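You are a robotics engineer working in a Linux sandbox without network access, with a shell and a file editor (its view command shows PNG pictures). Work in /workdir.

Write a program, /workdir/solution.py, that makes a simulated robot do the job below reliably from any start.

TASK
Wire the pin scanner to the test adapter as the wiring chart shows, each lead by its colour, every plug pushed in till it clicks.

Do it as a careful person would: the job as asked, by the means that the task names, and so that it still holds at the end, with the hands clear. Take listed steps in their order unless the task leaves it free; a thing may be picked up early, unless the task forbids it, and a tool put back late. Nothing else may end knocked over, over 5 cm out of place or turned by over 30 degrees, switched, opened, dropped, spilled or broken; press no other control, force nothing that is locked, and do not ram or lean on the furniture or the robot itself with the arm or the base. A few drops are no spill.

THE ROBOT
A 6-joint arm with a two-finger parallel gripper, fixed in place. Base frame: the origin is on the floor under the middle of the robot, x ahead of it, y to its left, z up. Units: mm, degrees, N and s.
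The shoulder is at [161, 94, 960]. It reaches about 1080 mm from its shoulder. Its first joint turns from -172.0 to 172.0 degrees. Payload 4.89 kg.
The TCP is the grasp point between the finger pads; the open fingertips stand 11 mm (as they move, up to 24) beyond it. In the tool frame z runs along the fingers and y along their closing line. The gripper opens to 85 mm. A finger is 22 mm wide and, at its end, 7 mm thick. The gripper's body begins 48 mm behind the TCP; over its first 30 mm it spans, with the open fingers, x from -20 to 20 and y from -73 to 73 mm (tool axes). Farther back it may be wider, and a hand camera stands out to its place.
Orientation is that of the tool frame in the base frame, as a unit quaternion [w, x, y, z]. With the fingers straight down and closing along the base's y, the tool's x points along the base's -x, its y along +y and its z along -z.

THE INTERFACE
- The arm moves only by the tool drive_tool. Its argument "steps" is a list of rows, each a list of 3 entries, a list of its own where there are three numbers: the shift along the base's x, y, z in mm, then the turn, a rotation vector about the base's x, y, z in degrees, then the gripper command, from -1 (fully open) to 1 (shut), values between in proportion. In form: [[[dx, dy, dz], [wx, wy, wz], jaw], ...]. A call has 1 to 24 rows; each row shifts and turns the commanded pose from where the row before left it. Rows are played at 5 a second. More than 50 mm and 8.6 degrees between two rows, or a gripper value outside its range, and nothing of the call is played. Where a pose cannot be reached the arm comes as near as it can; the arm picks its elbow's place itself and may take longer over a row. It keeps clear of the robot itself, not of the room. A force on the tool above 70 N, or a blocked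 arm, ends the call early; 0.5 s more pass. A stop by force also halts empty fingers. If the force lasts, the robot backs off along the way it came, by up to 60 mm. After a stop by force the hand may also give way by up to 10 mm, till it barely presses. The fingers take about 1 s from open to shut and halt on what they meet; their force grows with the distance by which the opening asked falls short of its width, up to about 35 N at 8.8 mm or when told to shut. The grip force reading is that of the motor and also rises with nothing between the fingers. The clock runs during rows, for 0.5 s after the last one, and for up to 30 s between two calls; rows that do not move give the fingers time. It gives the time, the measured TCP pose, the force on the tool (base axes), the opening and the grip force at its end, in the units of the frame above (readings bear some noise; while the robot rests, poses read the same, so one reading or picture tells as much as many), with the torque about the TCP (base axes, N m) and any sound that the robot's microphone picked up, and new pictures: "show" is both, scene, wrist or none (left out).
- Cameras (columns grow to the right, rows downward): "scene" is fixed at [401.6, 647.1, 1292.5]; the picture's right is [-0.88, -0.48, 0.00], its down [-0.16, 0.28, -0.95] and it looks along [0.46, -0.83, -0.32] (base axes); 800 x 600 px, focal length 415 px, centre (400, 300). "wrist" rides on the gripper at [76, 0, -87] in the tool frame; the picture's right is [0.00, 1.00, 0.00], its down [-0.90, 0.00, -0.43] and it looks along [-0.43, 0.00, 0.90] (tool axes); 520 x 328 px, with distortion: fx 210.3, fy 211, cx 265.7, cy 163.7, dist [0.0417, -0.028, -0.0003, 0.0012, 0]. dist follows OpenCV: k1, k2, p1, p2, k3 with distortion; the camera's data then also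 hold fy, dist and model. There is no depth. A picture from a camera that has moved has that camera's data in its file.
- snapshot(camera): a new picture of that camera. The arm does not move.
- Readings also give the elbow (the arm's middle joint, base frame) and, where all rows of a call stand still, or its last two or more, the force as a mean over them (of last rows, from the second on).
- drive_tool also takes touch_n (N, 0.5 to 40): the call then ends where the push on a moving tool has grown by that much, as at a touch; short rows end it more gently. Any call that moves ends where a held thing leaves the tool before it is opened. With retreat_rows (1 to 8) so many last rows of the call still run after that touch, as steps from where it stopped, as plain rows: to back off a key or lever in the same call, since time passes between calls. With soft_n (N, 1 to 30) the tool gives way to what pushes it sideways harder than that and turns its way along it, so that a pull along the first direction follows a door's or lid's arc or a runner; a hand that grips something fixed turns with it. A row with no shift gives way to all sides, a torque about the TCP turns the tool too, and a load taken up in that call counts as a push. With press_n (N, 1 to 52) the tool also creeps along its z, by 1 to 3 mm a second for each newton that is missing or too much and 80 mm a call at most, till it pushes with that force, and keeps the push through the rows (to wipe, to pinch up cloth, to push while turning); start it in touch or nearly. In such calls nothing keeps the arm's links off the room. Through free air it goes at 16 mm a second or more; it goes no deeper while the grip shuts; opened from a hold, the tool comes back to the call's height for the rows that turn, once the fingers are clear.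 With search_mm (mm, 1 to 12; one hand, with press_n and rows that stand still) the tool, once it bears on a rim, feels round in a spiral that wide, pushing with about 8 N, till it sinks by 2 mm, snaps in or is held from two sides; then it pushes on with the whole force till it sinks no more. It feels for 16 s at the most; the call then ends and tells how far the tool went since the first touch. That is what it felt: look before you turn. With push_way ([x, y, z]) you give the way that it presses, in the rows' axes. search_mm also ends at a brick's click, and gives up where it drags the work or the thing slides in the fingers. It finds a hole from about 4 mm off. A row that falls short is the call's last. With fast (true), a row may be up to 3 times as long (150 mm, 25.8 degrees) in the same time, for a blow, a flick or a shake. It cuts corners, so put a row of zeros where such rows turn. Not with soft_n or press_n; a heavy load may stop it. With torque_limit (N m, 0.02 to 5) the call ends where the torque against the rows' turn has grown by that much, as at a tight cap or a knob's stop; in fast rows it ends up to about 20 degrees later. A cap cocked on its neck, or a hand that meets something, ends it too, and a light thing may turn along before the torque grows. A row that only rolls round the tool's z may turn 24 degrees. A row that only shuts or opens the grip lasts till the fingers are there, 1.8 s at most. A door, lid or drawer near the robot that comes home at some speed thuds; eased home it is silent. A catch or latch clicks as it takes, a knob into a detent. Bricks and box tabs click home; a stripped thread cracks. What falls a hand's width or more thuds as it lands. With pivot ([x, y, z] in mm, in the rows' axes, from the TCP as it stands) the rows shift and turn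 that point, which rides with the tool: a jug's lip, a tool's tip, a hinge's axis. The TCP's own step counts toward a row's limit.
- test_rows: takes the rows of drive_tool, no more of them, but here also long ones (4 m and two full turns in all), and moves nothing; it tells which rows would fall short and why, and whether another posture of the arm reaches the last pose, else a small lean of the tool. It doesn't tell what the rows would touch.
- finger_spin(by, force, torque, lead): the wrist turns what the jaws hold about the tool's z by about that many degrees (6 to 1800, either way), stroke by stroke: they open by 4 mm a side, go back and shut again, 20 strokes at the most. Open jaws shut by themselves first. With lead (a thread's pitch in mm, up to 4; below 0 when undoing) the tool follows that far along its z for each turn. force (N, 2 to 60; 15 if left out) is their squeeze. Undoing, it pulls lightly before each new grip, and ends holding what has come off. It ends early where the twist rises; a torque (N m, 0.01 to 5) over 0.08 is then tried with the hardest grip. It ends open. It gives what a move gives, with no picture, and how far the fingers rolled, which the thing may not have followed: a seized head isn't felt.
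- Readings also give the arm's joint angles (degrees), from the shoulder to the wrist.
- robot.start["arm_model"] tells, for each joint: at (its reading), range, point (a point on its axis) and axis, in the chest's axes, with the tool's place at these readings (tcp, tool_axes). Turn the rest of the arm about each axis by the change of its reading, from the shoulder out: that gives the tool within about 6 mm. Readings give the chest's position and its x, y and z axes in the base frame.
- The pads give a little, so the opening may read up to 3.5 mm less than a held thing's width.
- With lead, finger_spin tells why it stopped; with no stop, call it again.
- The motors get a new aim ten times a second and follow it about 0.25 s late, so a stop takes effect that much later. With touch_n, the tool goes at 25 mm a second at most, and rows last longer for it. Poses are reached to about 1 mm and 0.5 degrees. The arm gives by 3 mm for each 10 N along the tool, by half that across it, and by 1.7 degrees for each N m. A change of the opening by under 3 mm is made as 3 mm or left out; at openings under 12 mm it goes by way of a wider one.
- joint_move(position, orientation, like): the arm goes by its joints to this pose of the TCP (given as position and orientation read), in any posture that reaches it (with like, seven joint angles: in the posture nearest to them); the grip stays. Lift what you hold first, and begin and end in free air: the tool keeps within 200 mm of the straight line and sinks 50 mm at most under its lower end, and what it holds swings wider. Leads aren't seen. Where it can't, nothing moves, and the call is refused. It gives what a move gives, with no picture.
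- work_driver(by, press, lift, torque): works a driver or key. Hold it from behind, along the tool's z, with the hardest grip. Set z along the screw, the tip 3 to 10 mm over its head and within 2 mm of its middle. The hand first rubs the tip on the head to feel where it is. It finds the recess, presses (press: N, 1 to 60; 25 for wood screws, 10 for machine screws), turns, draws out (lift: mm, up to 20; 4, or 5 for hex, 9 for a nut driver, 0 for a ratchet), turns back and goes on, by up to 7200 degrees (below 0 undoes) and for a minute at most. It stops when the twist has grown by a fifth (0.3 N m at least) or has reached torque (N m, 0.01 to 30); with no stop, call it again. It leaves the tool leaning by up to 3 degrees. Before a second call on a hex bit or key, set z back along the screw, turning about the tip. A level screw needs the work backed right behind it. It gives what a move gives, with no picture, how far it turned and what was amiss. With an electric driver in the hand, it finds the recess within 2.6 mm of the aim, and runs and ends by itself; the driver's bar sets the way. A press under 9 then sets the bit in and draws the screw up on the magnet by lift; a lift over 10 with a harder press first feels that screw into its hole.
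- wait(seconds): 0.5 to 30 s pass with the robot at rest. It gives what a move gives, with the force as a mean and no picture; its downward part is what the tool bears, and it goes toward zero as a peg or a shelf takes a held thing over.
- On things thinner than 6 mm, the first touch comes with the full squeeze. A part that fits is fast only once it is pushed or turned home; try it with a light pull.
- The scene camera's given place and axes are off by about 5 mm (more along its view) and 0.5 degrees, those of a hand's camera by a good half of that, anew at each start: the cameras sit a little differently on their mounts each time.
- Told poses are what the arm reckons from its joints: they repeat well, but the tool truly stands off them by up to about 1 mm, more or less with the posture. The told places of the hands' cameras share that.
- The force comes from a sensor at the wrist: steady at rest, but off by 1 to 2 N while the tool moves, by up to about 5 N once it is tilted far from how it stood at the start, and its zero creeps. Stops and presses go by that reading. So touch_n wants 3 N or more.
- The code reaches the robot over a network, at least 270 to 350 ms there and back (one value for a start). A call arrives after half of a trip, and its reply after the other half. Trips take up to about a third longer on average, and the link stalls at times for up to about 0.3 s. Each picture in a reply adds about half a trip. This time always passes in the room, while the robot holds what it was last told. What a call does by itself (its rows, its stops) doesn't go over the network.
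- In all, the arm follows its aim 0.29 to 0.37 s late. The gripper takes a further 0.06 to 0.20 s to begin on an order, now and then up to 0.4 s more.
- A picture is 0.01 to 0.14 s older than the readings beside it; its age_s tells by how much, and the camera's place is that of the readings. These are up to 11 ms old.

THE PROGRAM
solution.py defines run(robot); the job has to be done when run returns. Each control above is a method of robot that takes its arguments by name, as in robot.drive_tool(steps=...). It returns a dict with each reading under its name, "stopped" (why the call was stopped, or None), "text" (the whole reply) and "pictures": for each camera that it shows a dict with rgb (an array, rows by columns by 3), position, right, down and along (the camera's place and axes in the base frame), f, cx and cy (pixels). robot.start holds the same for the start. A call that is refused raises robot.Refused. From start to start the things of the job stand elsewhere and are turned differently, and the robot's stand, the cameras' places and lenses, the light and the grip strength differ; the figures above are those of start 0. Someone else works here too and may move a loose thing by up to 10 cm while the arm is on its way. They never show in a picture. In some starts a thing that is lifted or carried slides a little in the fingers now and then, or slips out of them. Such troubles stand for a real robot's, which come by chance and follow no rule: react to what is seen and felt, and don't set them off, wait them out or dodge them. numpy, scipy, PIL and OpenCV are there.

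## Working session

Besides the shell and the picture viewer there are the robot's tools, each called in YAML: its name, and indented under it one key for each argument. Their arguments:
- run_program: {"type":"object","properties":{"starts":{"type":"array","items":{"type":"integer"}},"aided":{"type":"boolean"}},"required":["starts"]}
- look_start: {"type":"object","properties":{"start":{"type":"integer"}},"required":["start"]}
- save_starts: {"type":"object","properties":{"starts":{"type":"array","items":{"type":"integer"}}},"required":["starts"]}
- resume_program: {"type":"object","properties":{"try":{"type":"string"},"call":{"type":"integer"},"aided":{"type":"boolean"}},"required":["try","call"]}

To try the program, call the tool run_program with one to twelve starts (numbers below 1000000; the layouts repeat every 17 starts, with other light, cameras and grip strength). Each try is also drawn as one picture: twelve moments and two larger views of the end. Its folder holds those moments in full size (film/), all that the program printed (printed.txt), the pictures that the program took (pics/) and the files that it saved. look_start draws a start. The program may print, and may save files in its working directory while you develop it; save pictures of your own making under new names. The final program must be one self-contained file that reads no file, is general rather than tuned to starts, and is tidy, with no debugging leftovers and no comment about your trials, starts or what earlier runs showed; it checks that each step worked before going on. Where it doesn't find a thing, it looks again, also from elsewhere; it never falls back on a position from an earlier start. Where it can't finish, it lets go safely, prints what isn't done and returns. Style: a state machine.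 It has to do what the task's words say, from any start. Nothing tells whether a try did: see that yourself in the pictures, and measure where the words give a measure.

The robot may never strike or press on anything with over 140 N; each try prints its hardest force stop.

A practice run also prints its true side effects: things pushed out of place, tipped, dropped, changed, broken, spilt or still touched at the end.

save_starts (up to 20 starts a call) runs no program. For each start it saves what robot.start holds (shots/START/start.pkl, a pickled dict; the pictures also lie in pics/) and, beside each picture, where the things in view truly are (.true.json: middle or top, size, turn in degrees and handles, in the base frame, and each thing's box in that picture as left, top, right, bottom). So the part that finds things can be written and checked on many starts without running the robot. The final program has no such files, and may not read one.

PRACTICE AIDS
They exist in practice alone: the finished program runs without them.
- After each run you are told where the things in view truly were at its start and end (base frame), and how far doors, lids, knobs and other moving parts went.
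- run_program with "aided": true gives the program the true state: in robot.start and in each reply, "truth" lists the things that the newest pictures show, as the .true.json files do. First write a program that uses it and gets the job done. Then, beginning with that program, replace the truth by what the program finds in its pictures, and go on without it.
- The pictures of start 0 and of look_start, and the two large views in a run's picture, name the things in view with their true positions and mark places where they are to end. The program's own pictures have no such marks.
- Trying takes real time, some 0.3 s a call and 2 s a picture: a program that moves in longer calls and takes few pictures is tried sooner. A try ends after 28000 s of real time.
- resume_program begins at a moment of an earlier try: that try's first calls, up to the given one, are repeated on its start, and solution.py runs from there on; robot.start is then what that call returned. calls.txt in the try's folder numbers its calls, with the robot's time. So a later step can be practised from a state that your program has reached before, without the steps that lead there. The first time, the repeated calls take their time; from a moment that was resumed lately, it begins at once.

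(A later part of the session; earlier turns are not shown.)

View /workdir/v/scene0.png

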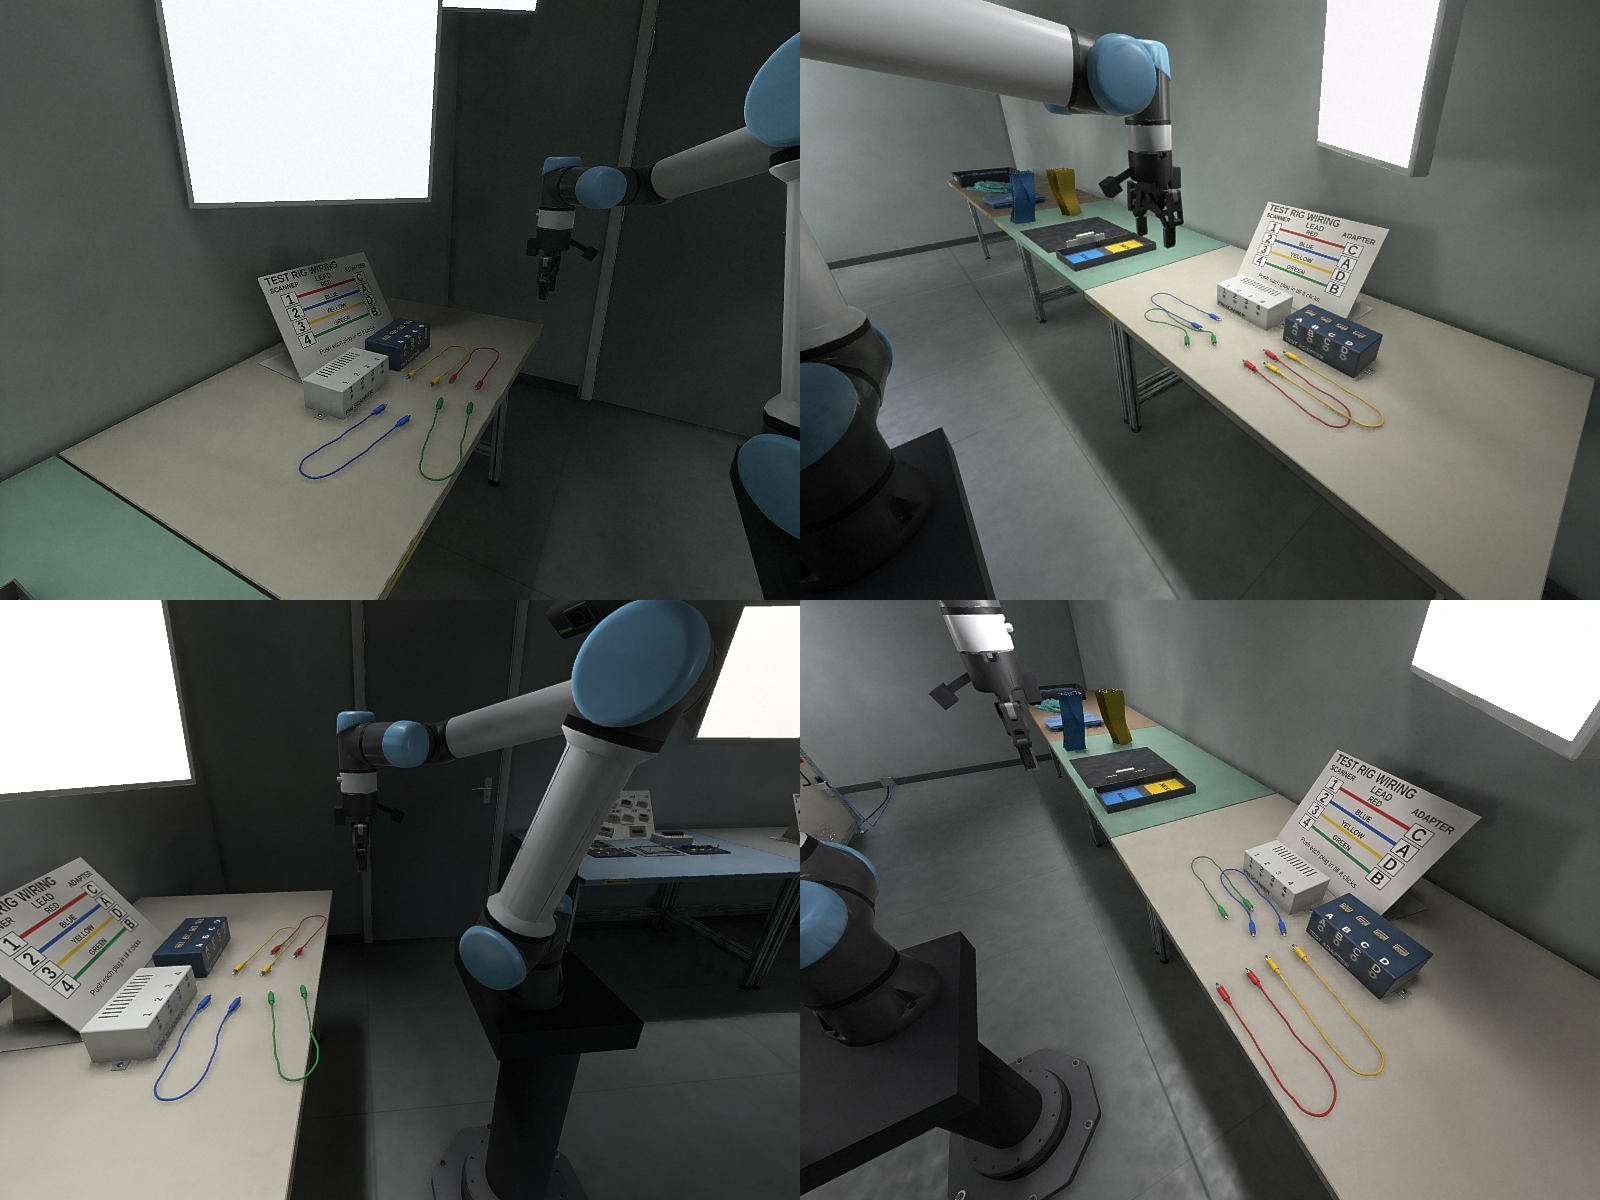

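View /workdir/v/wrist0.png

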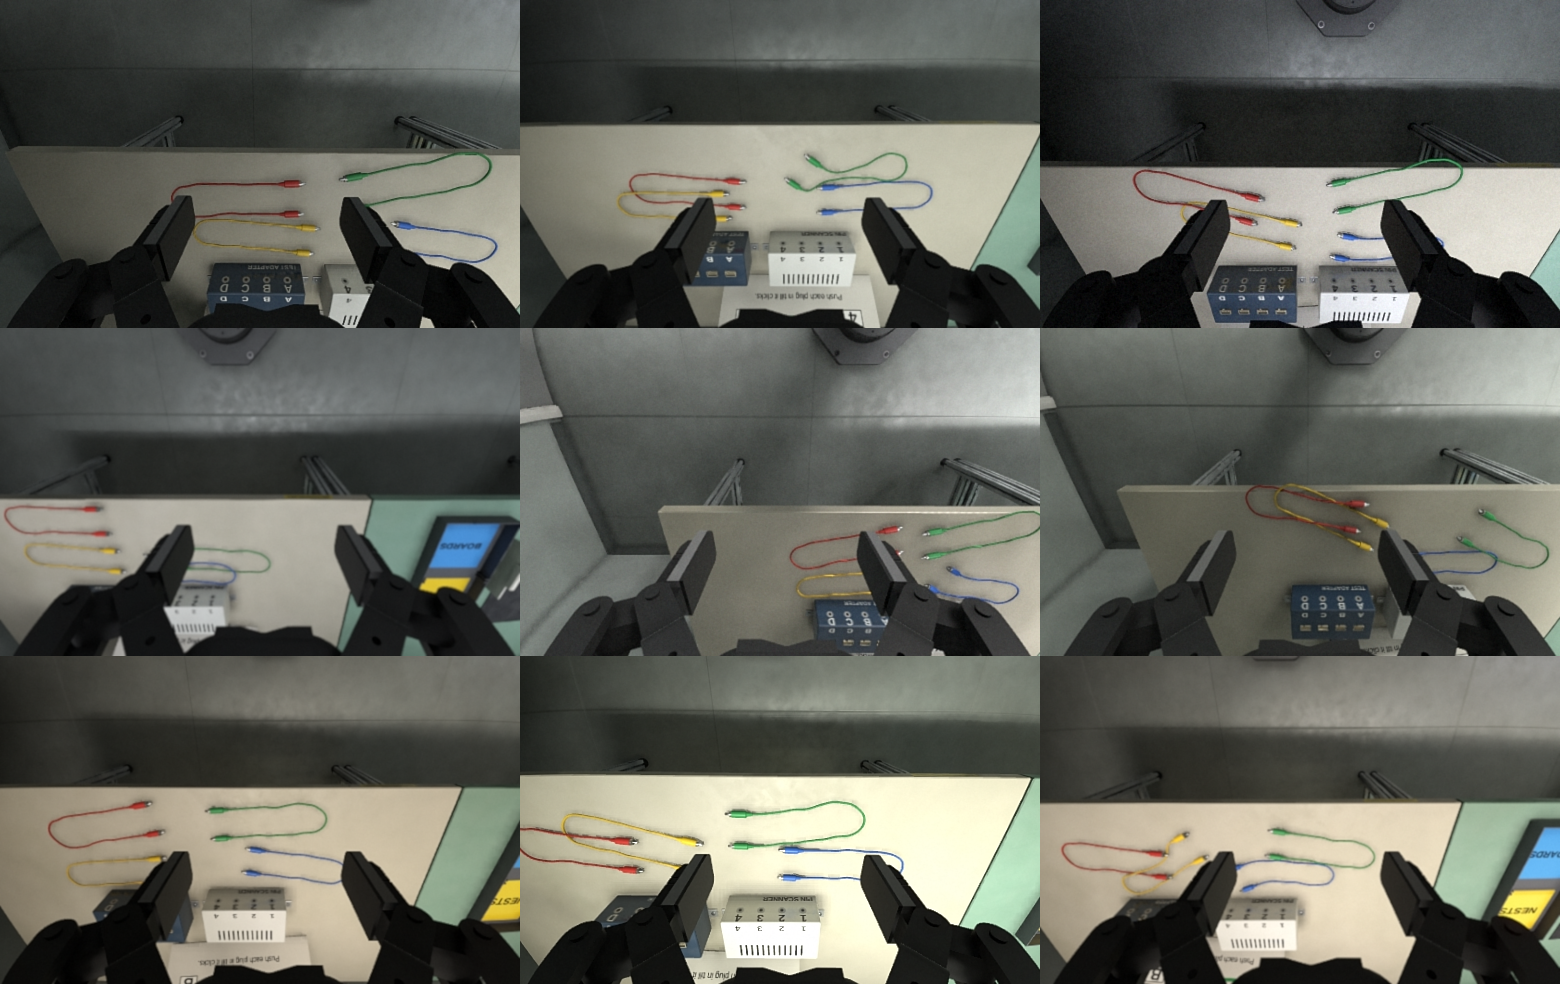

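View /workdir/v/wrist9.png

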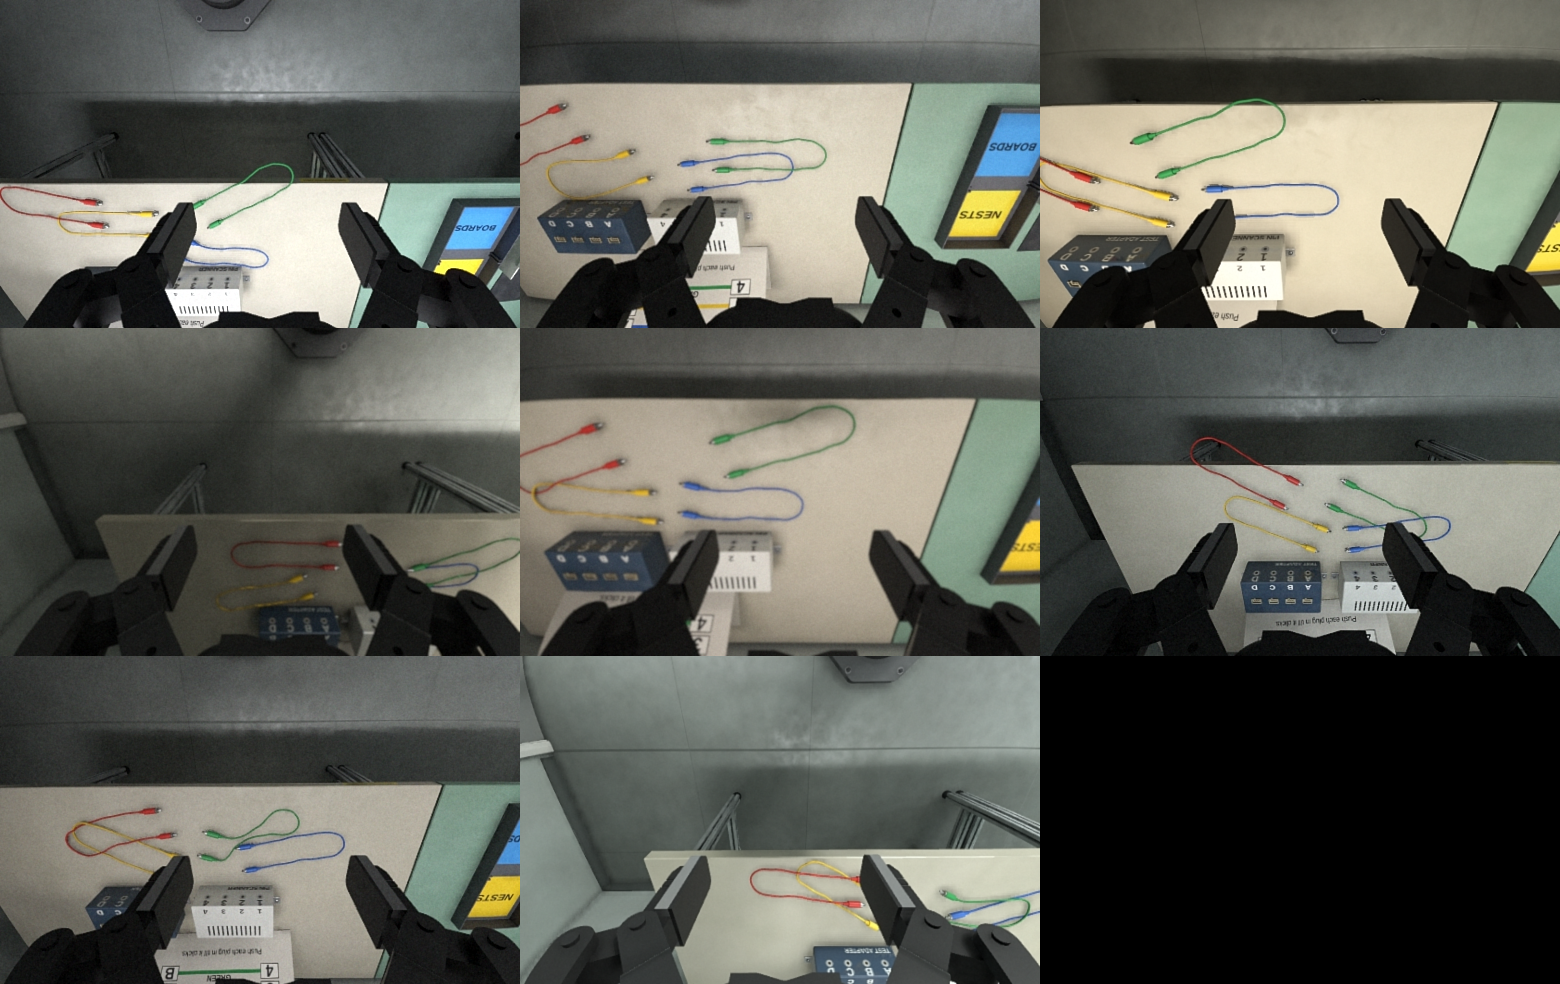

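```bash
cd /workdir && python3 -c "
import pickle, cv2, numpy as np, json
S=[pickle.load(open(f'shots/{i}/start.pkl','rb')) for i in range(17)]
ims=[]
for i,s in enumerate(S):
    T=json.load(open(f'shots/{i}/pics/000_scene.true.json'))['things']
    c=np.mean([t['centre'] for t in T if 'plug' in t['name']],0)+[220,0,70]
    p=s['pictures']['scene']; d=c-p['position']; z=d@p['along']
    u=p['cx']+p['f']*(d@p['right'])/z; v=p['cy']+p['f']*(d@p['down'])/z
    r=int(260*p['f']/z)
    im=cv2.getRectSubPix(p['rgb'],(2*r,2*r),(u,v))
    ims.append(cv2.resize(im,(300,300),interpolation=cv2.INTER_CUBIC))
ims.append(np.zeros_like(ims[0]))
cv2.imwrite('v/charts.png', np.vstack([np.hstack(ims[6*j:6*j+6]) for j in range(3)])[:,:,::-1])
"
```

```text
(no output)
```

View /workdir/v/charts.png

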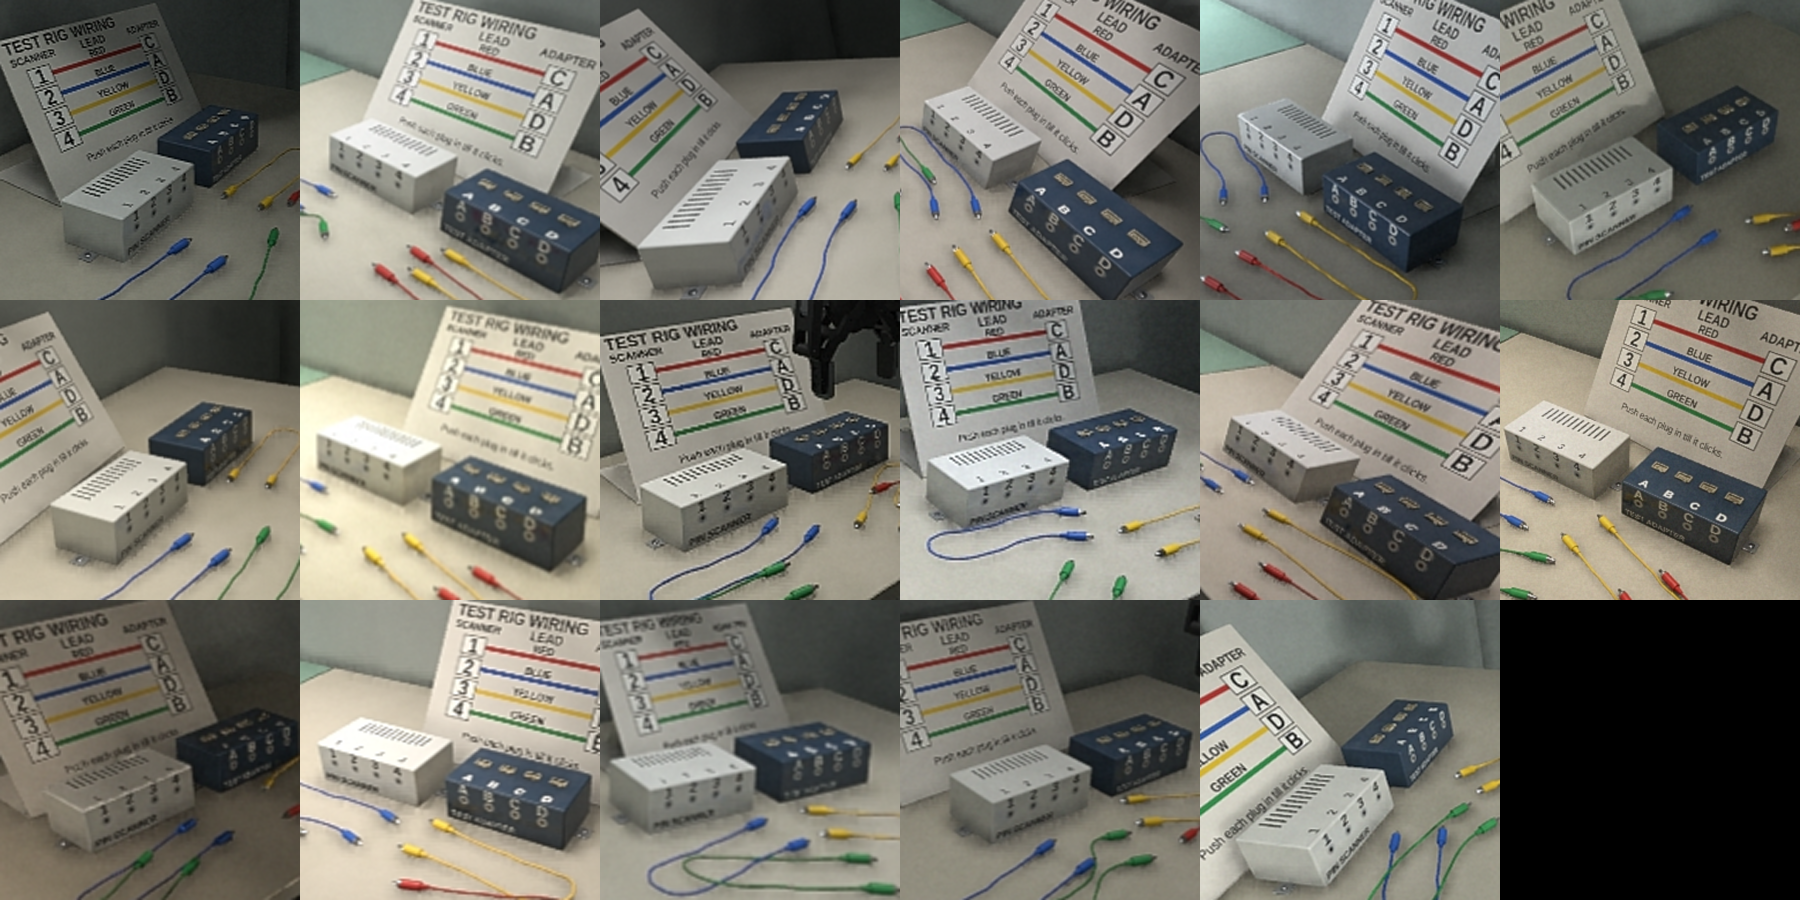

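```bash
cd /workdir && mkdir -p dev && cat > dev/lib0.py <<'EOF'
import numpy as np, cv2, pickle, time
from scipy.spatial.transform import Rotation as Rot
DOWN = Rot.from_quat([0,1,0,0])
def ori(yaw=0, pitch=0):
    # pitch>0: fingers lean forward (toward heading)
    return Rot.from_euler('z',yaw,degrees=True)*Rot.from_euler('y',-pitch,degrees=True)*DOWN
def jaw_for(w): return float(np.clip(1-2*w/85,-1,1))
class Arm:
    def __init__(s, robot):
        s.r=robot; s.last=robot.start; s.jaw=-1; s.log=[]
    @property
    def p(s): return np.array(s.last['position'],float)
    @property
    def R(s):
        w,x,y,z=s.last['orientation']; return Rot.from_quat([x,y,z,w])
    def drive(s, rows, **k):
        s.last=s.r.drive_tool(steps=rows, **k)
        if s.last.get('pictures'): s.log.append(s.last)
        return s.last
    def go(s,p,R=None,jaw=None,step=45,rest=0,**k):
        if jaw is not None: s.jaw=jaw
        d=np.array(p,float)-s.p
        w=np.zeros(3) if R is None else (R*s.R.inv()).as_rotvec(degrees=True)
        n=int(max(1,np.ceil(np.linalg.norm(d)/step),np.ceil(np.linalg.norm(w)/8)))
        rows=[[list(map(float,d/n)),list(map(float,w/n)),s.jaw]]*n+[[[0,0,0],[0,0,0],s.jaw]]*rest
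        while len(rows)>24:
            s.drive(rows[:24],**{a:b for a,b in k.items() if a!='show'}); rows=rows[24:]
        return s.drive(rows,**k)
    def save(s,name='log.pkl'): pickle.dump(s.log,open(name,'wb'))
EOF
cat dev/lib0.py > solution.py; cat >> solution.py <<'EOF'
def run(robot):
    a=Arm(robot)
    print(robot.start.keys())
    def look(p,R):
        r=a.go(p,R,rest=2,show='wrist'); print(p); print(r['text']); print([ (k) for k in r.keys()])
    look([720,-160,1000],ori())
    look([760,-160,900],ori())
    look([760,-160,900],ori(0,30))
    look([830,-160,900],ori(0,50))
    look([830,-60,800],ori(0,30))
    look([830,-250,800],ori(0,30))
    look([850,-250,800],ori(0,0))
    look([850,-60,800],ori(0,0))
    look([777,-45,800],ori(-90,0))
    look([777,-45,770],ori(-90,0))
    look([777,-45,780],ori(0,0))
    look([680,-280,800],ori(0,0))
    look([680,-280,775],ori(90,0))
    print(robot.test_rows(steps=[[[250,0,0],[0,0,-90],-1],[[50,0,0],[0,0,0],-1],[[50,0,0],[0,0,0],-1]]))
    a.save()
EOF
```

```text
(no output)
```

run_program:
  starts: [0]
  aided: true

```text
start 0: the program ran to its end; ended at 36 s after 14 calls; force stops 0; side effects: none; picture: runs/002_start0/film.png
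truly, at the start (base frame, mm): red lead middle [723.0, -420.0, 743.0]; red plug middle [680.0, -280.0, 747.0], turned 162.0 degrees; red plug middle [752.0, -276.0, 747.0], turned 42.0 degrees; blue lead middle [839.0, 87.0, 743.0]; blue plug middle [777.0, -45.0, 747.0], turned -5.0 degrees; blue plug middle [848.0, -59.0, 747.0], turned 157.0 degrees; yellow lead middle [813.0, -384.0, 743.0]; yellow plug middle [788.0, -239.0, 747.0], turned 10.0 degrees; yellow plug middle [860.0, -245.0, 747.0], turned 8.0 degrees; green lead middle [668.0, -20.0, 743.0]; green plug middle [665.0, -167.0, 747.0], turned 29.0 degrees; green plug middle [734.0, -151.0, 747.0], turned -172.0 degrees
truly, at the end (base frame, mm): red lead middle [723.0, -420.0, 743.0]; red plug middle [680.0, -280.0, 747.0], turned 162.0 degrees; red plug middle [752.0, -276.0, 747.0], turned 42.0 degrees; blue lead middle [839.0, 87.0, 743.0]; blue plug middle [777.0, -45.0, 747.0], turned -5.0 degrees; blue plug middle [848.0, -59.0, 747.0], turned 157.0 degrees; yellow lead middle [813.0, -384.0, 743.0]; yellow plug middle [788.0, -239.0, 747.0], turned 10.0 degrees; yellow plug middle [860.0, -245.0, 747.0], turned 8.0 degrees; green lead middle [668.0, -20.0, 743.0]; green plug middle [665.0, -167.0, 747.0], turned 29.0 degrees; green plug middle [734.0, -151.0, 747.0], turned -172.0 degrees
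.0, 0.0], [0.0, 0.0, 1.0]]
['stopped', 'text', 't', 'position', 'orientation', 'ft_force', 'mean force', 'ft_torque', 'grip_width', 'finger_force', 'joint angles', 'elbow', "joints allow a turn about the tool's z of", 'chest position', 'chest axes', 'truth', 'pictures']
{'stopped': None, 'text': 'would fall short: row 2, 3 (row 2: joint 3 at its end (1 is at the shoulder); short by 37.0 mm and 0.0 degrees; no clear posture reaches the last pose from here)', 'would fall short': 'row 2, 3 (row 2: joint 3 at its end (1 is at the shoulder); short by 37.0 mm and 0.0 degrees; no clear posture reaches the last pose from here)', 'truth': [{'name': 'red lead', 'centre': [723.0, -420.0, 743.0], 'corners': [[753.0, -301.0, 747.0], [681.0, -304.0, 747.0], [702.0, -511.0, 742.0], [755.0, -505.0, 742.0]], 'top_z': 747.0}, {'name': 'red plug', 'centre': [680.0, -280.0, 747.0], 'size': [14.0, 14.0, 52.0], 'yaw': 162.0, 'tilt': 90, 'foot_top_z': [740.0, 754.0]}, {'name': 'red plug', 'centre': [752.0, -276.0, 747.0], 'size': [14.0, 14.0, 52.0], 'yaw': 42.0, 'tilt': 90, 'foot_top_z': [740.0, 754.0]}, {'name': 'blue lead', 'centre': [839.0, 87.0, 743.0], 'corners': [[836.0, 183.0, 742.0], [782.0, -21.0, 747.0], [852.0, -35.0, 747.0], [883.0, 173.0, 742.0]], 'top_z': 747.0}, {'name': 'blue plug', 'centre': [777.0, -45.0, 747.0], 'size': [14.0, 14.0, 52.0], 'yaw': -5.0, 'tilt': 90, 'foot_top_z': [740.0, 754.0]}, {'name': 'blue plug', 'centre': [848.0, -59.0, 747.0], 'size': [14.0, 14.0, 52.0], 'yaw': 157.0, 'tilt': 90, 'foot_top_z': [740.0, 754.0]}, {'name': 'yellow lead', 'centre': [813.0, -384.0, 743.0], 'corners': [[786.0, -263.0, 747.0], [781.0, -472.0, 742.0], [834.0, -478.0, 742.0], [858.0, -269.0, 747.0]], 'top_z': 747.0}, {'name': 'yellow plug', 'centre': [788.0, -239.0, 747.0], 'size':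 [14.0, 14.0, 52.0], 'yaw': 10.0, 'tilt': 90, 'foot_top_z': [740.0, 754.0]}, {'name': 'yellow plug', 'centre': [860.0, -245.0, 747.0], 'size': [14.0, 14.0, 52.0], 'yaw': 8.0, 'tilt': 90, 'foot_top_z': [740.0, 754.0]}, {'name': 'green lead', 'centre': [668.0, -20.0, 743.0], 'corners': [[669.0, 79.0, 742.0], [626.0, 65.0, 742.0], [659.0, -143.0, 747.0], [729.0, -127.0, 747.0]], 'top_z': 747.0}, {'name': 'green plug', 'centre': [665.0, -167.0, 747.0], 'size': [14.0, 14.0, 52.0], 'yaw': 29.0, 'tilt': 90, 'foot_top_z': [740.0, 754.0]}, {'name': 'green plug', 'centre': [734.0, -151.0, 747.0], 'size': [14.0, 14.0, 52.0], 'yaw': -172.0, 'tilt': 90, 'foot_top_z': [740.0, 754.0]}], 'pictures': {}}
```

```bash
cd /workdir; ls runs/002_start0 runs/002_start0/pics; head -45 runs/002_start0/printed.txt | cut -c1-300; grep ^position runs/002_start0/printed.txt; cat runs/002_start0/calls.txt | cut -c1-200 | head -5
cat > dev/mont.py <<'EOF'
import sys,cv2,numpy as np
def mont(ims,cols,out,scale=1):
    ims=[cv2.imread(i) if isinstance(i,str) else i for i in ims]
    ims=[cv2.resize(i,None,fx=scale,fy=scale,interpolation=cv2.INTER_CUBIC if scale>1 else cv2.INTER_AREA) for i in ims]
    h=max(i.shape[0] for i in ims); w=max(i.shape[1] for i in ims)
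    ims=[cv2.copyMakeBorder(i,0,h-i.shape[0],0,w-i.shape[1],cv2.BORDER_CONSTANT) for i in ims]
    while len(ims)%cols: ims.append(np.zeros_like(ims[0]))
    cv2.imwrite(out,np.vstack([np.hstack(ims[k:k+cols]) for k in range(0,len(ims),cols)]))
if __name__=='__main__':
    mont(sys.argv[4:],int(sys.argv[2]),sys.argv[1],float(sys.argv[3]))
EOF
F=($(ls runs/002_start0/pics/*wrist.png)); echo ${#F[@]}; python3 dev/mont.py v/a.png 2 1.7 ${F[@]:0:6};  python3 dev/mont.py v/b.png 2 1.7 ${F[@]:6:8}
```

```text
runs/002_start0:
calls.txt
film
film.png
log.pkl
pics
printed.txt
solution.py

runs/002_start0/pics:
000_scene.json
000_scene.png
000_wrist.json
000_wrist.png
001_wrist.json
001_wrist.png
002_wrist.json
002_wrist.png
003_wrist.json
003_wrist.png
005_wrist.json
005_wrist.png
006_wrist.json
006_wrist.png
007_wrist.json
007_wrist.png
009_wrist.json
009_wrist.png
010_wrist.json
010_wrist.png
011_wrist.json
011_wrist.png
013_wrist.json
013_wrist.png
014_wrist.json
014_wrist.png
016_wrist.json
016_wrist.png
017_wrist.json
017_wrist.png
dict_keys(['stopped', 'text', 't', 'position', 'orientation', 'ft_force', 'ft_torque', 'grip_width', 'finger_force', 'joint angles', 'elbow', 'chest position', 'chest axes', 'truth', 'pictures', 'arm_model'])
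[720, -160, 1000]
t: 2.4
position: [720.4, -159.3, 1000.3]
orientation: [0.0, 0.0, 1.0, 0.0]
ft_force: [0.0, -0.3, 0.3]
mean force: [0.68, 0.36, 0.38]
ft_torque: [0.03, 0.0, 0.0]
grip_width: 85.1
finger_force: 0.0
joint angles: [-25.0, 26.1, 0.0, 78.6, 104.7, 90.0, -25.0]
elbow: [232.1, -71.9, 1342.0]
joints allow a turn about the tool's z of: [200.0, -150.0]
chest position: [0.0, 0.3, 959.9]
chest axes: [[1.0, 0.0001, 0.0], [-0.0001, 1.0, 0.0], [0.0, 0.0, 1.0]]
['stopped', 'text', 't', 'position', 'orientation', 'ft_force', 'mean force', 'ft_torque', 'grip_width', 'finger_force', 'joint angles', 'elbow', "joints allow a turn about the tool's z of", 'chest position', 'chest axes', 'truth', 'pictures']
[760, -160, 900]
t: 4.6
position: [760.0, -160.0, 899.5]
orientation: [0.0, 0.0, 1.0, 0.0]
ft_force: [-0.1, 0.4, 0.2]
mean force: [0.55, 0.21, 0.03]
ft_torque: [-0.05, -0.03, 0.01]
grip_width: 85.1
finger_force: 0.1
joint angles: [-23.6, 35.8, 0.0, 78.7, 114.5, 90.0, -23.6]
elbow: [291.0, -93.1, 1304.9]
joints allow a turn about the tool's z of: [190.0, -150.0]
chest position: [0.0, 0.3, 959.9]
chest axes: [[1.0, 0.0, 0.0], [0.0, 1.0, 0.0], [0.0, 0.0, 1.0]]
['stopped', 'text', 't', 'position', 'orientation', 'ft_force', 'mean force', 'ft_torque', 'grip_width', 'finger_force', 'joint angles', 'elbow', "joints allow a turn about the tool's z of", 'chest position', 'chest axes', 'truth', 'pictures']
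[760, -160, 900]
t: 7.0
position: [759.2, -160.1, 900.6]
orientation: [0.26, 0.001, 0.966, 0.0]
ft_force: [-0.2, 0.4, -0.6]
mean force: [-0.19, 0.59, -0.02]
ft_torque: [-0.01, -0.04, -0.03]
grip_width: 85.1
finger_force: 0.0
joint angles: [-28.4, 29.2, 0.0, 103.5, 159.8, 76.2, -25.0]
elbow: [246.1, -92.9, 1331.1]
joints allow a turn about the tool's z of: [200.0, -150.0]
chest position: [0.0, 0.3, 959.9]
chest axes: [[1.0, 0.0, 0.0], [0.0, 1.0, 0.0], [0.0, 0.0, 1.0]]
position: [720.4, -159.3, 1000.3]
position: [760.0, -160.0, 899.5]
position: [759.2, -160.1, 900.6]
position: [830.4, -160.1, 899.2]
position: [830.0, -60.4, 800.6]
position: [830.4, -250.2, 799.8]
position: [849.9, -249.5, 800.2]
position: [850.2, -59.9, 800.2]
position: [776.7, -46.5, 800.3]
position: [776.8, -44.2, 769.8]
position: [776.8, -45.4, 780.2]
position: [680.6, -280.8, 801.0]
position: [679.7, -278.8, 774.2]
1 2.4 s drive_tool
2 4.6 s drive_tool
3 7.0 s drive_tool
4 9.3 s drive_tool
5 11.7 s drive_tool
14
```

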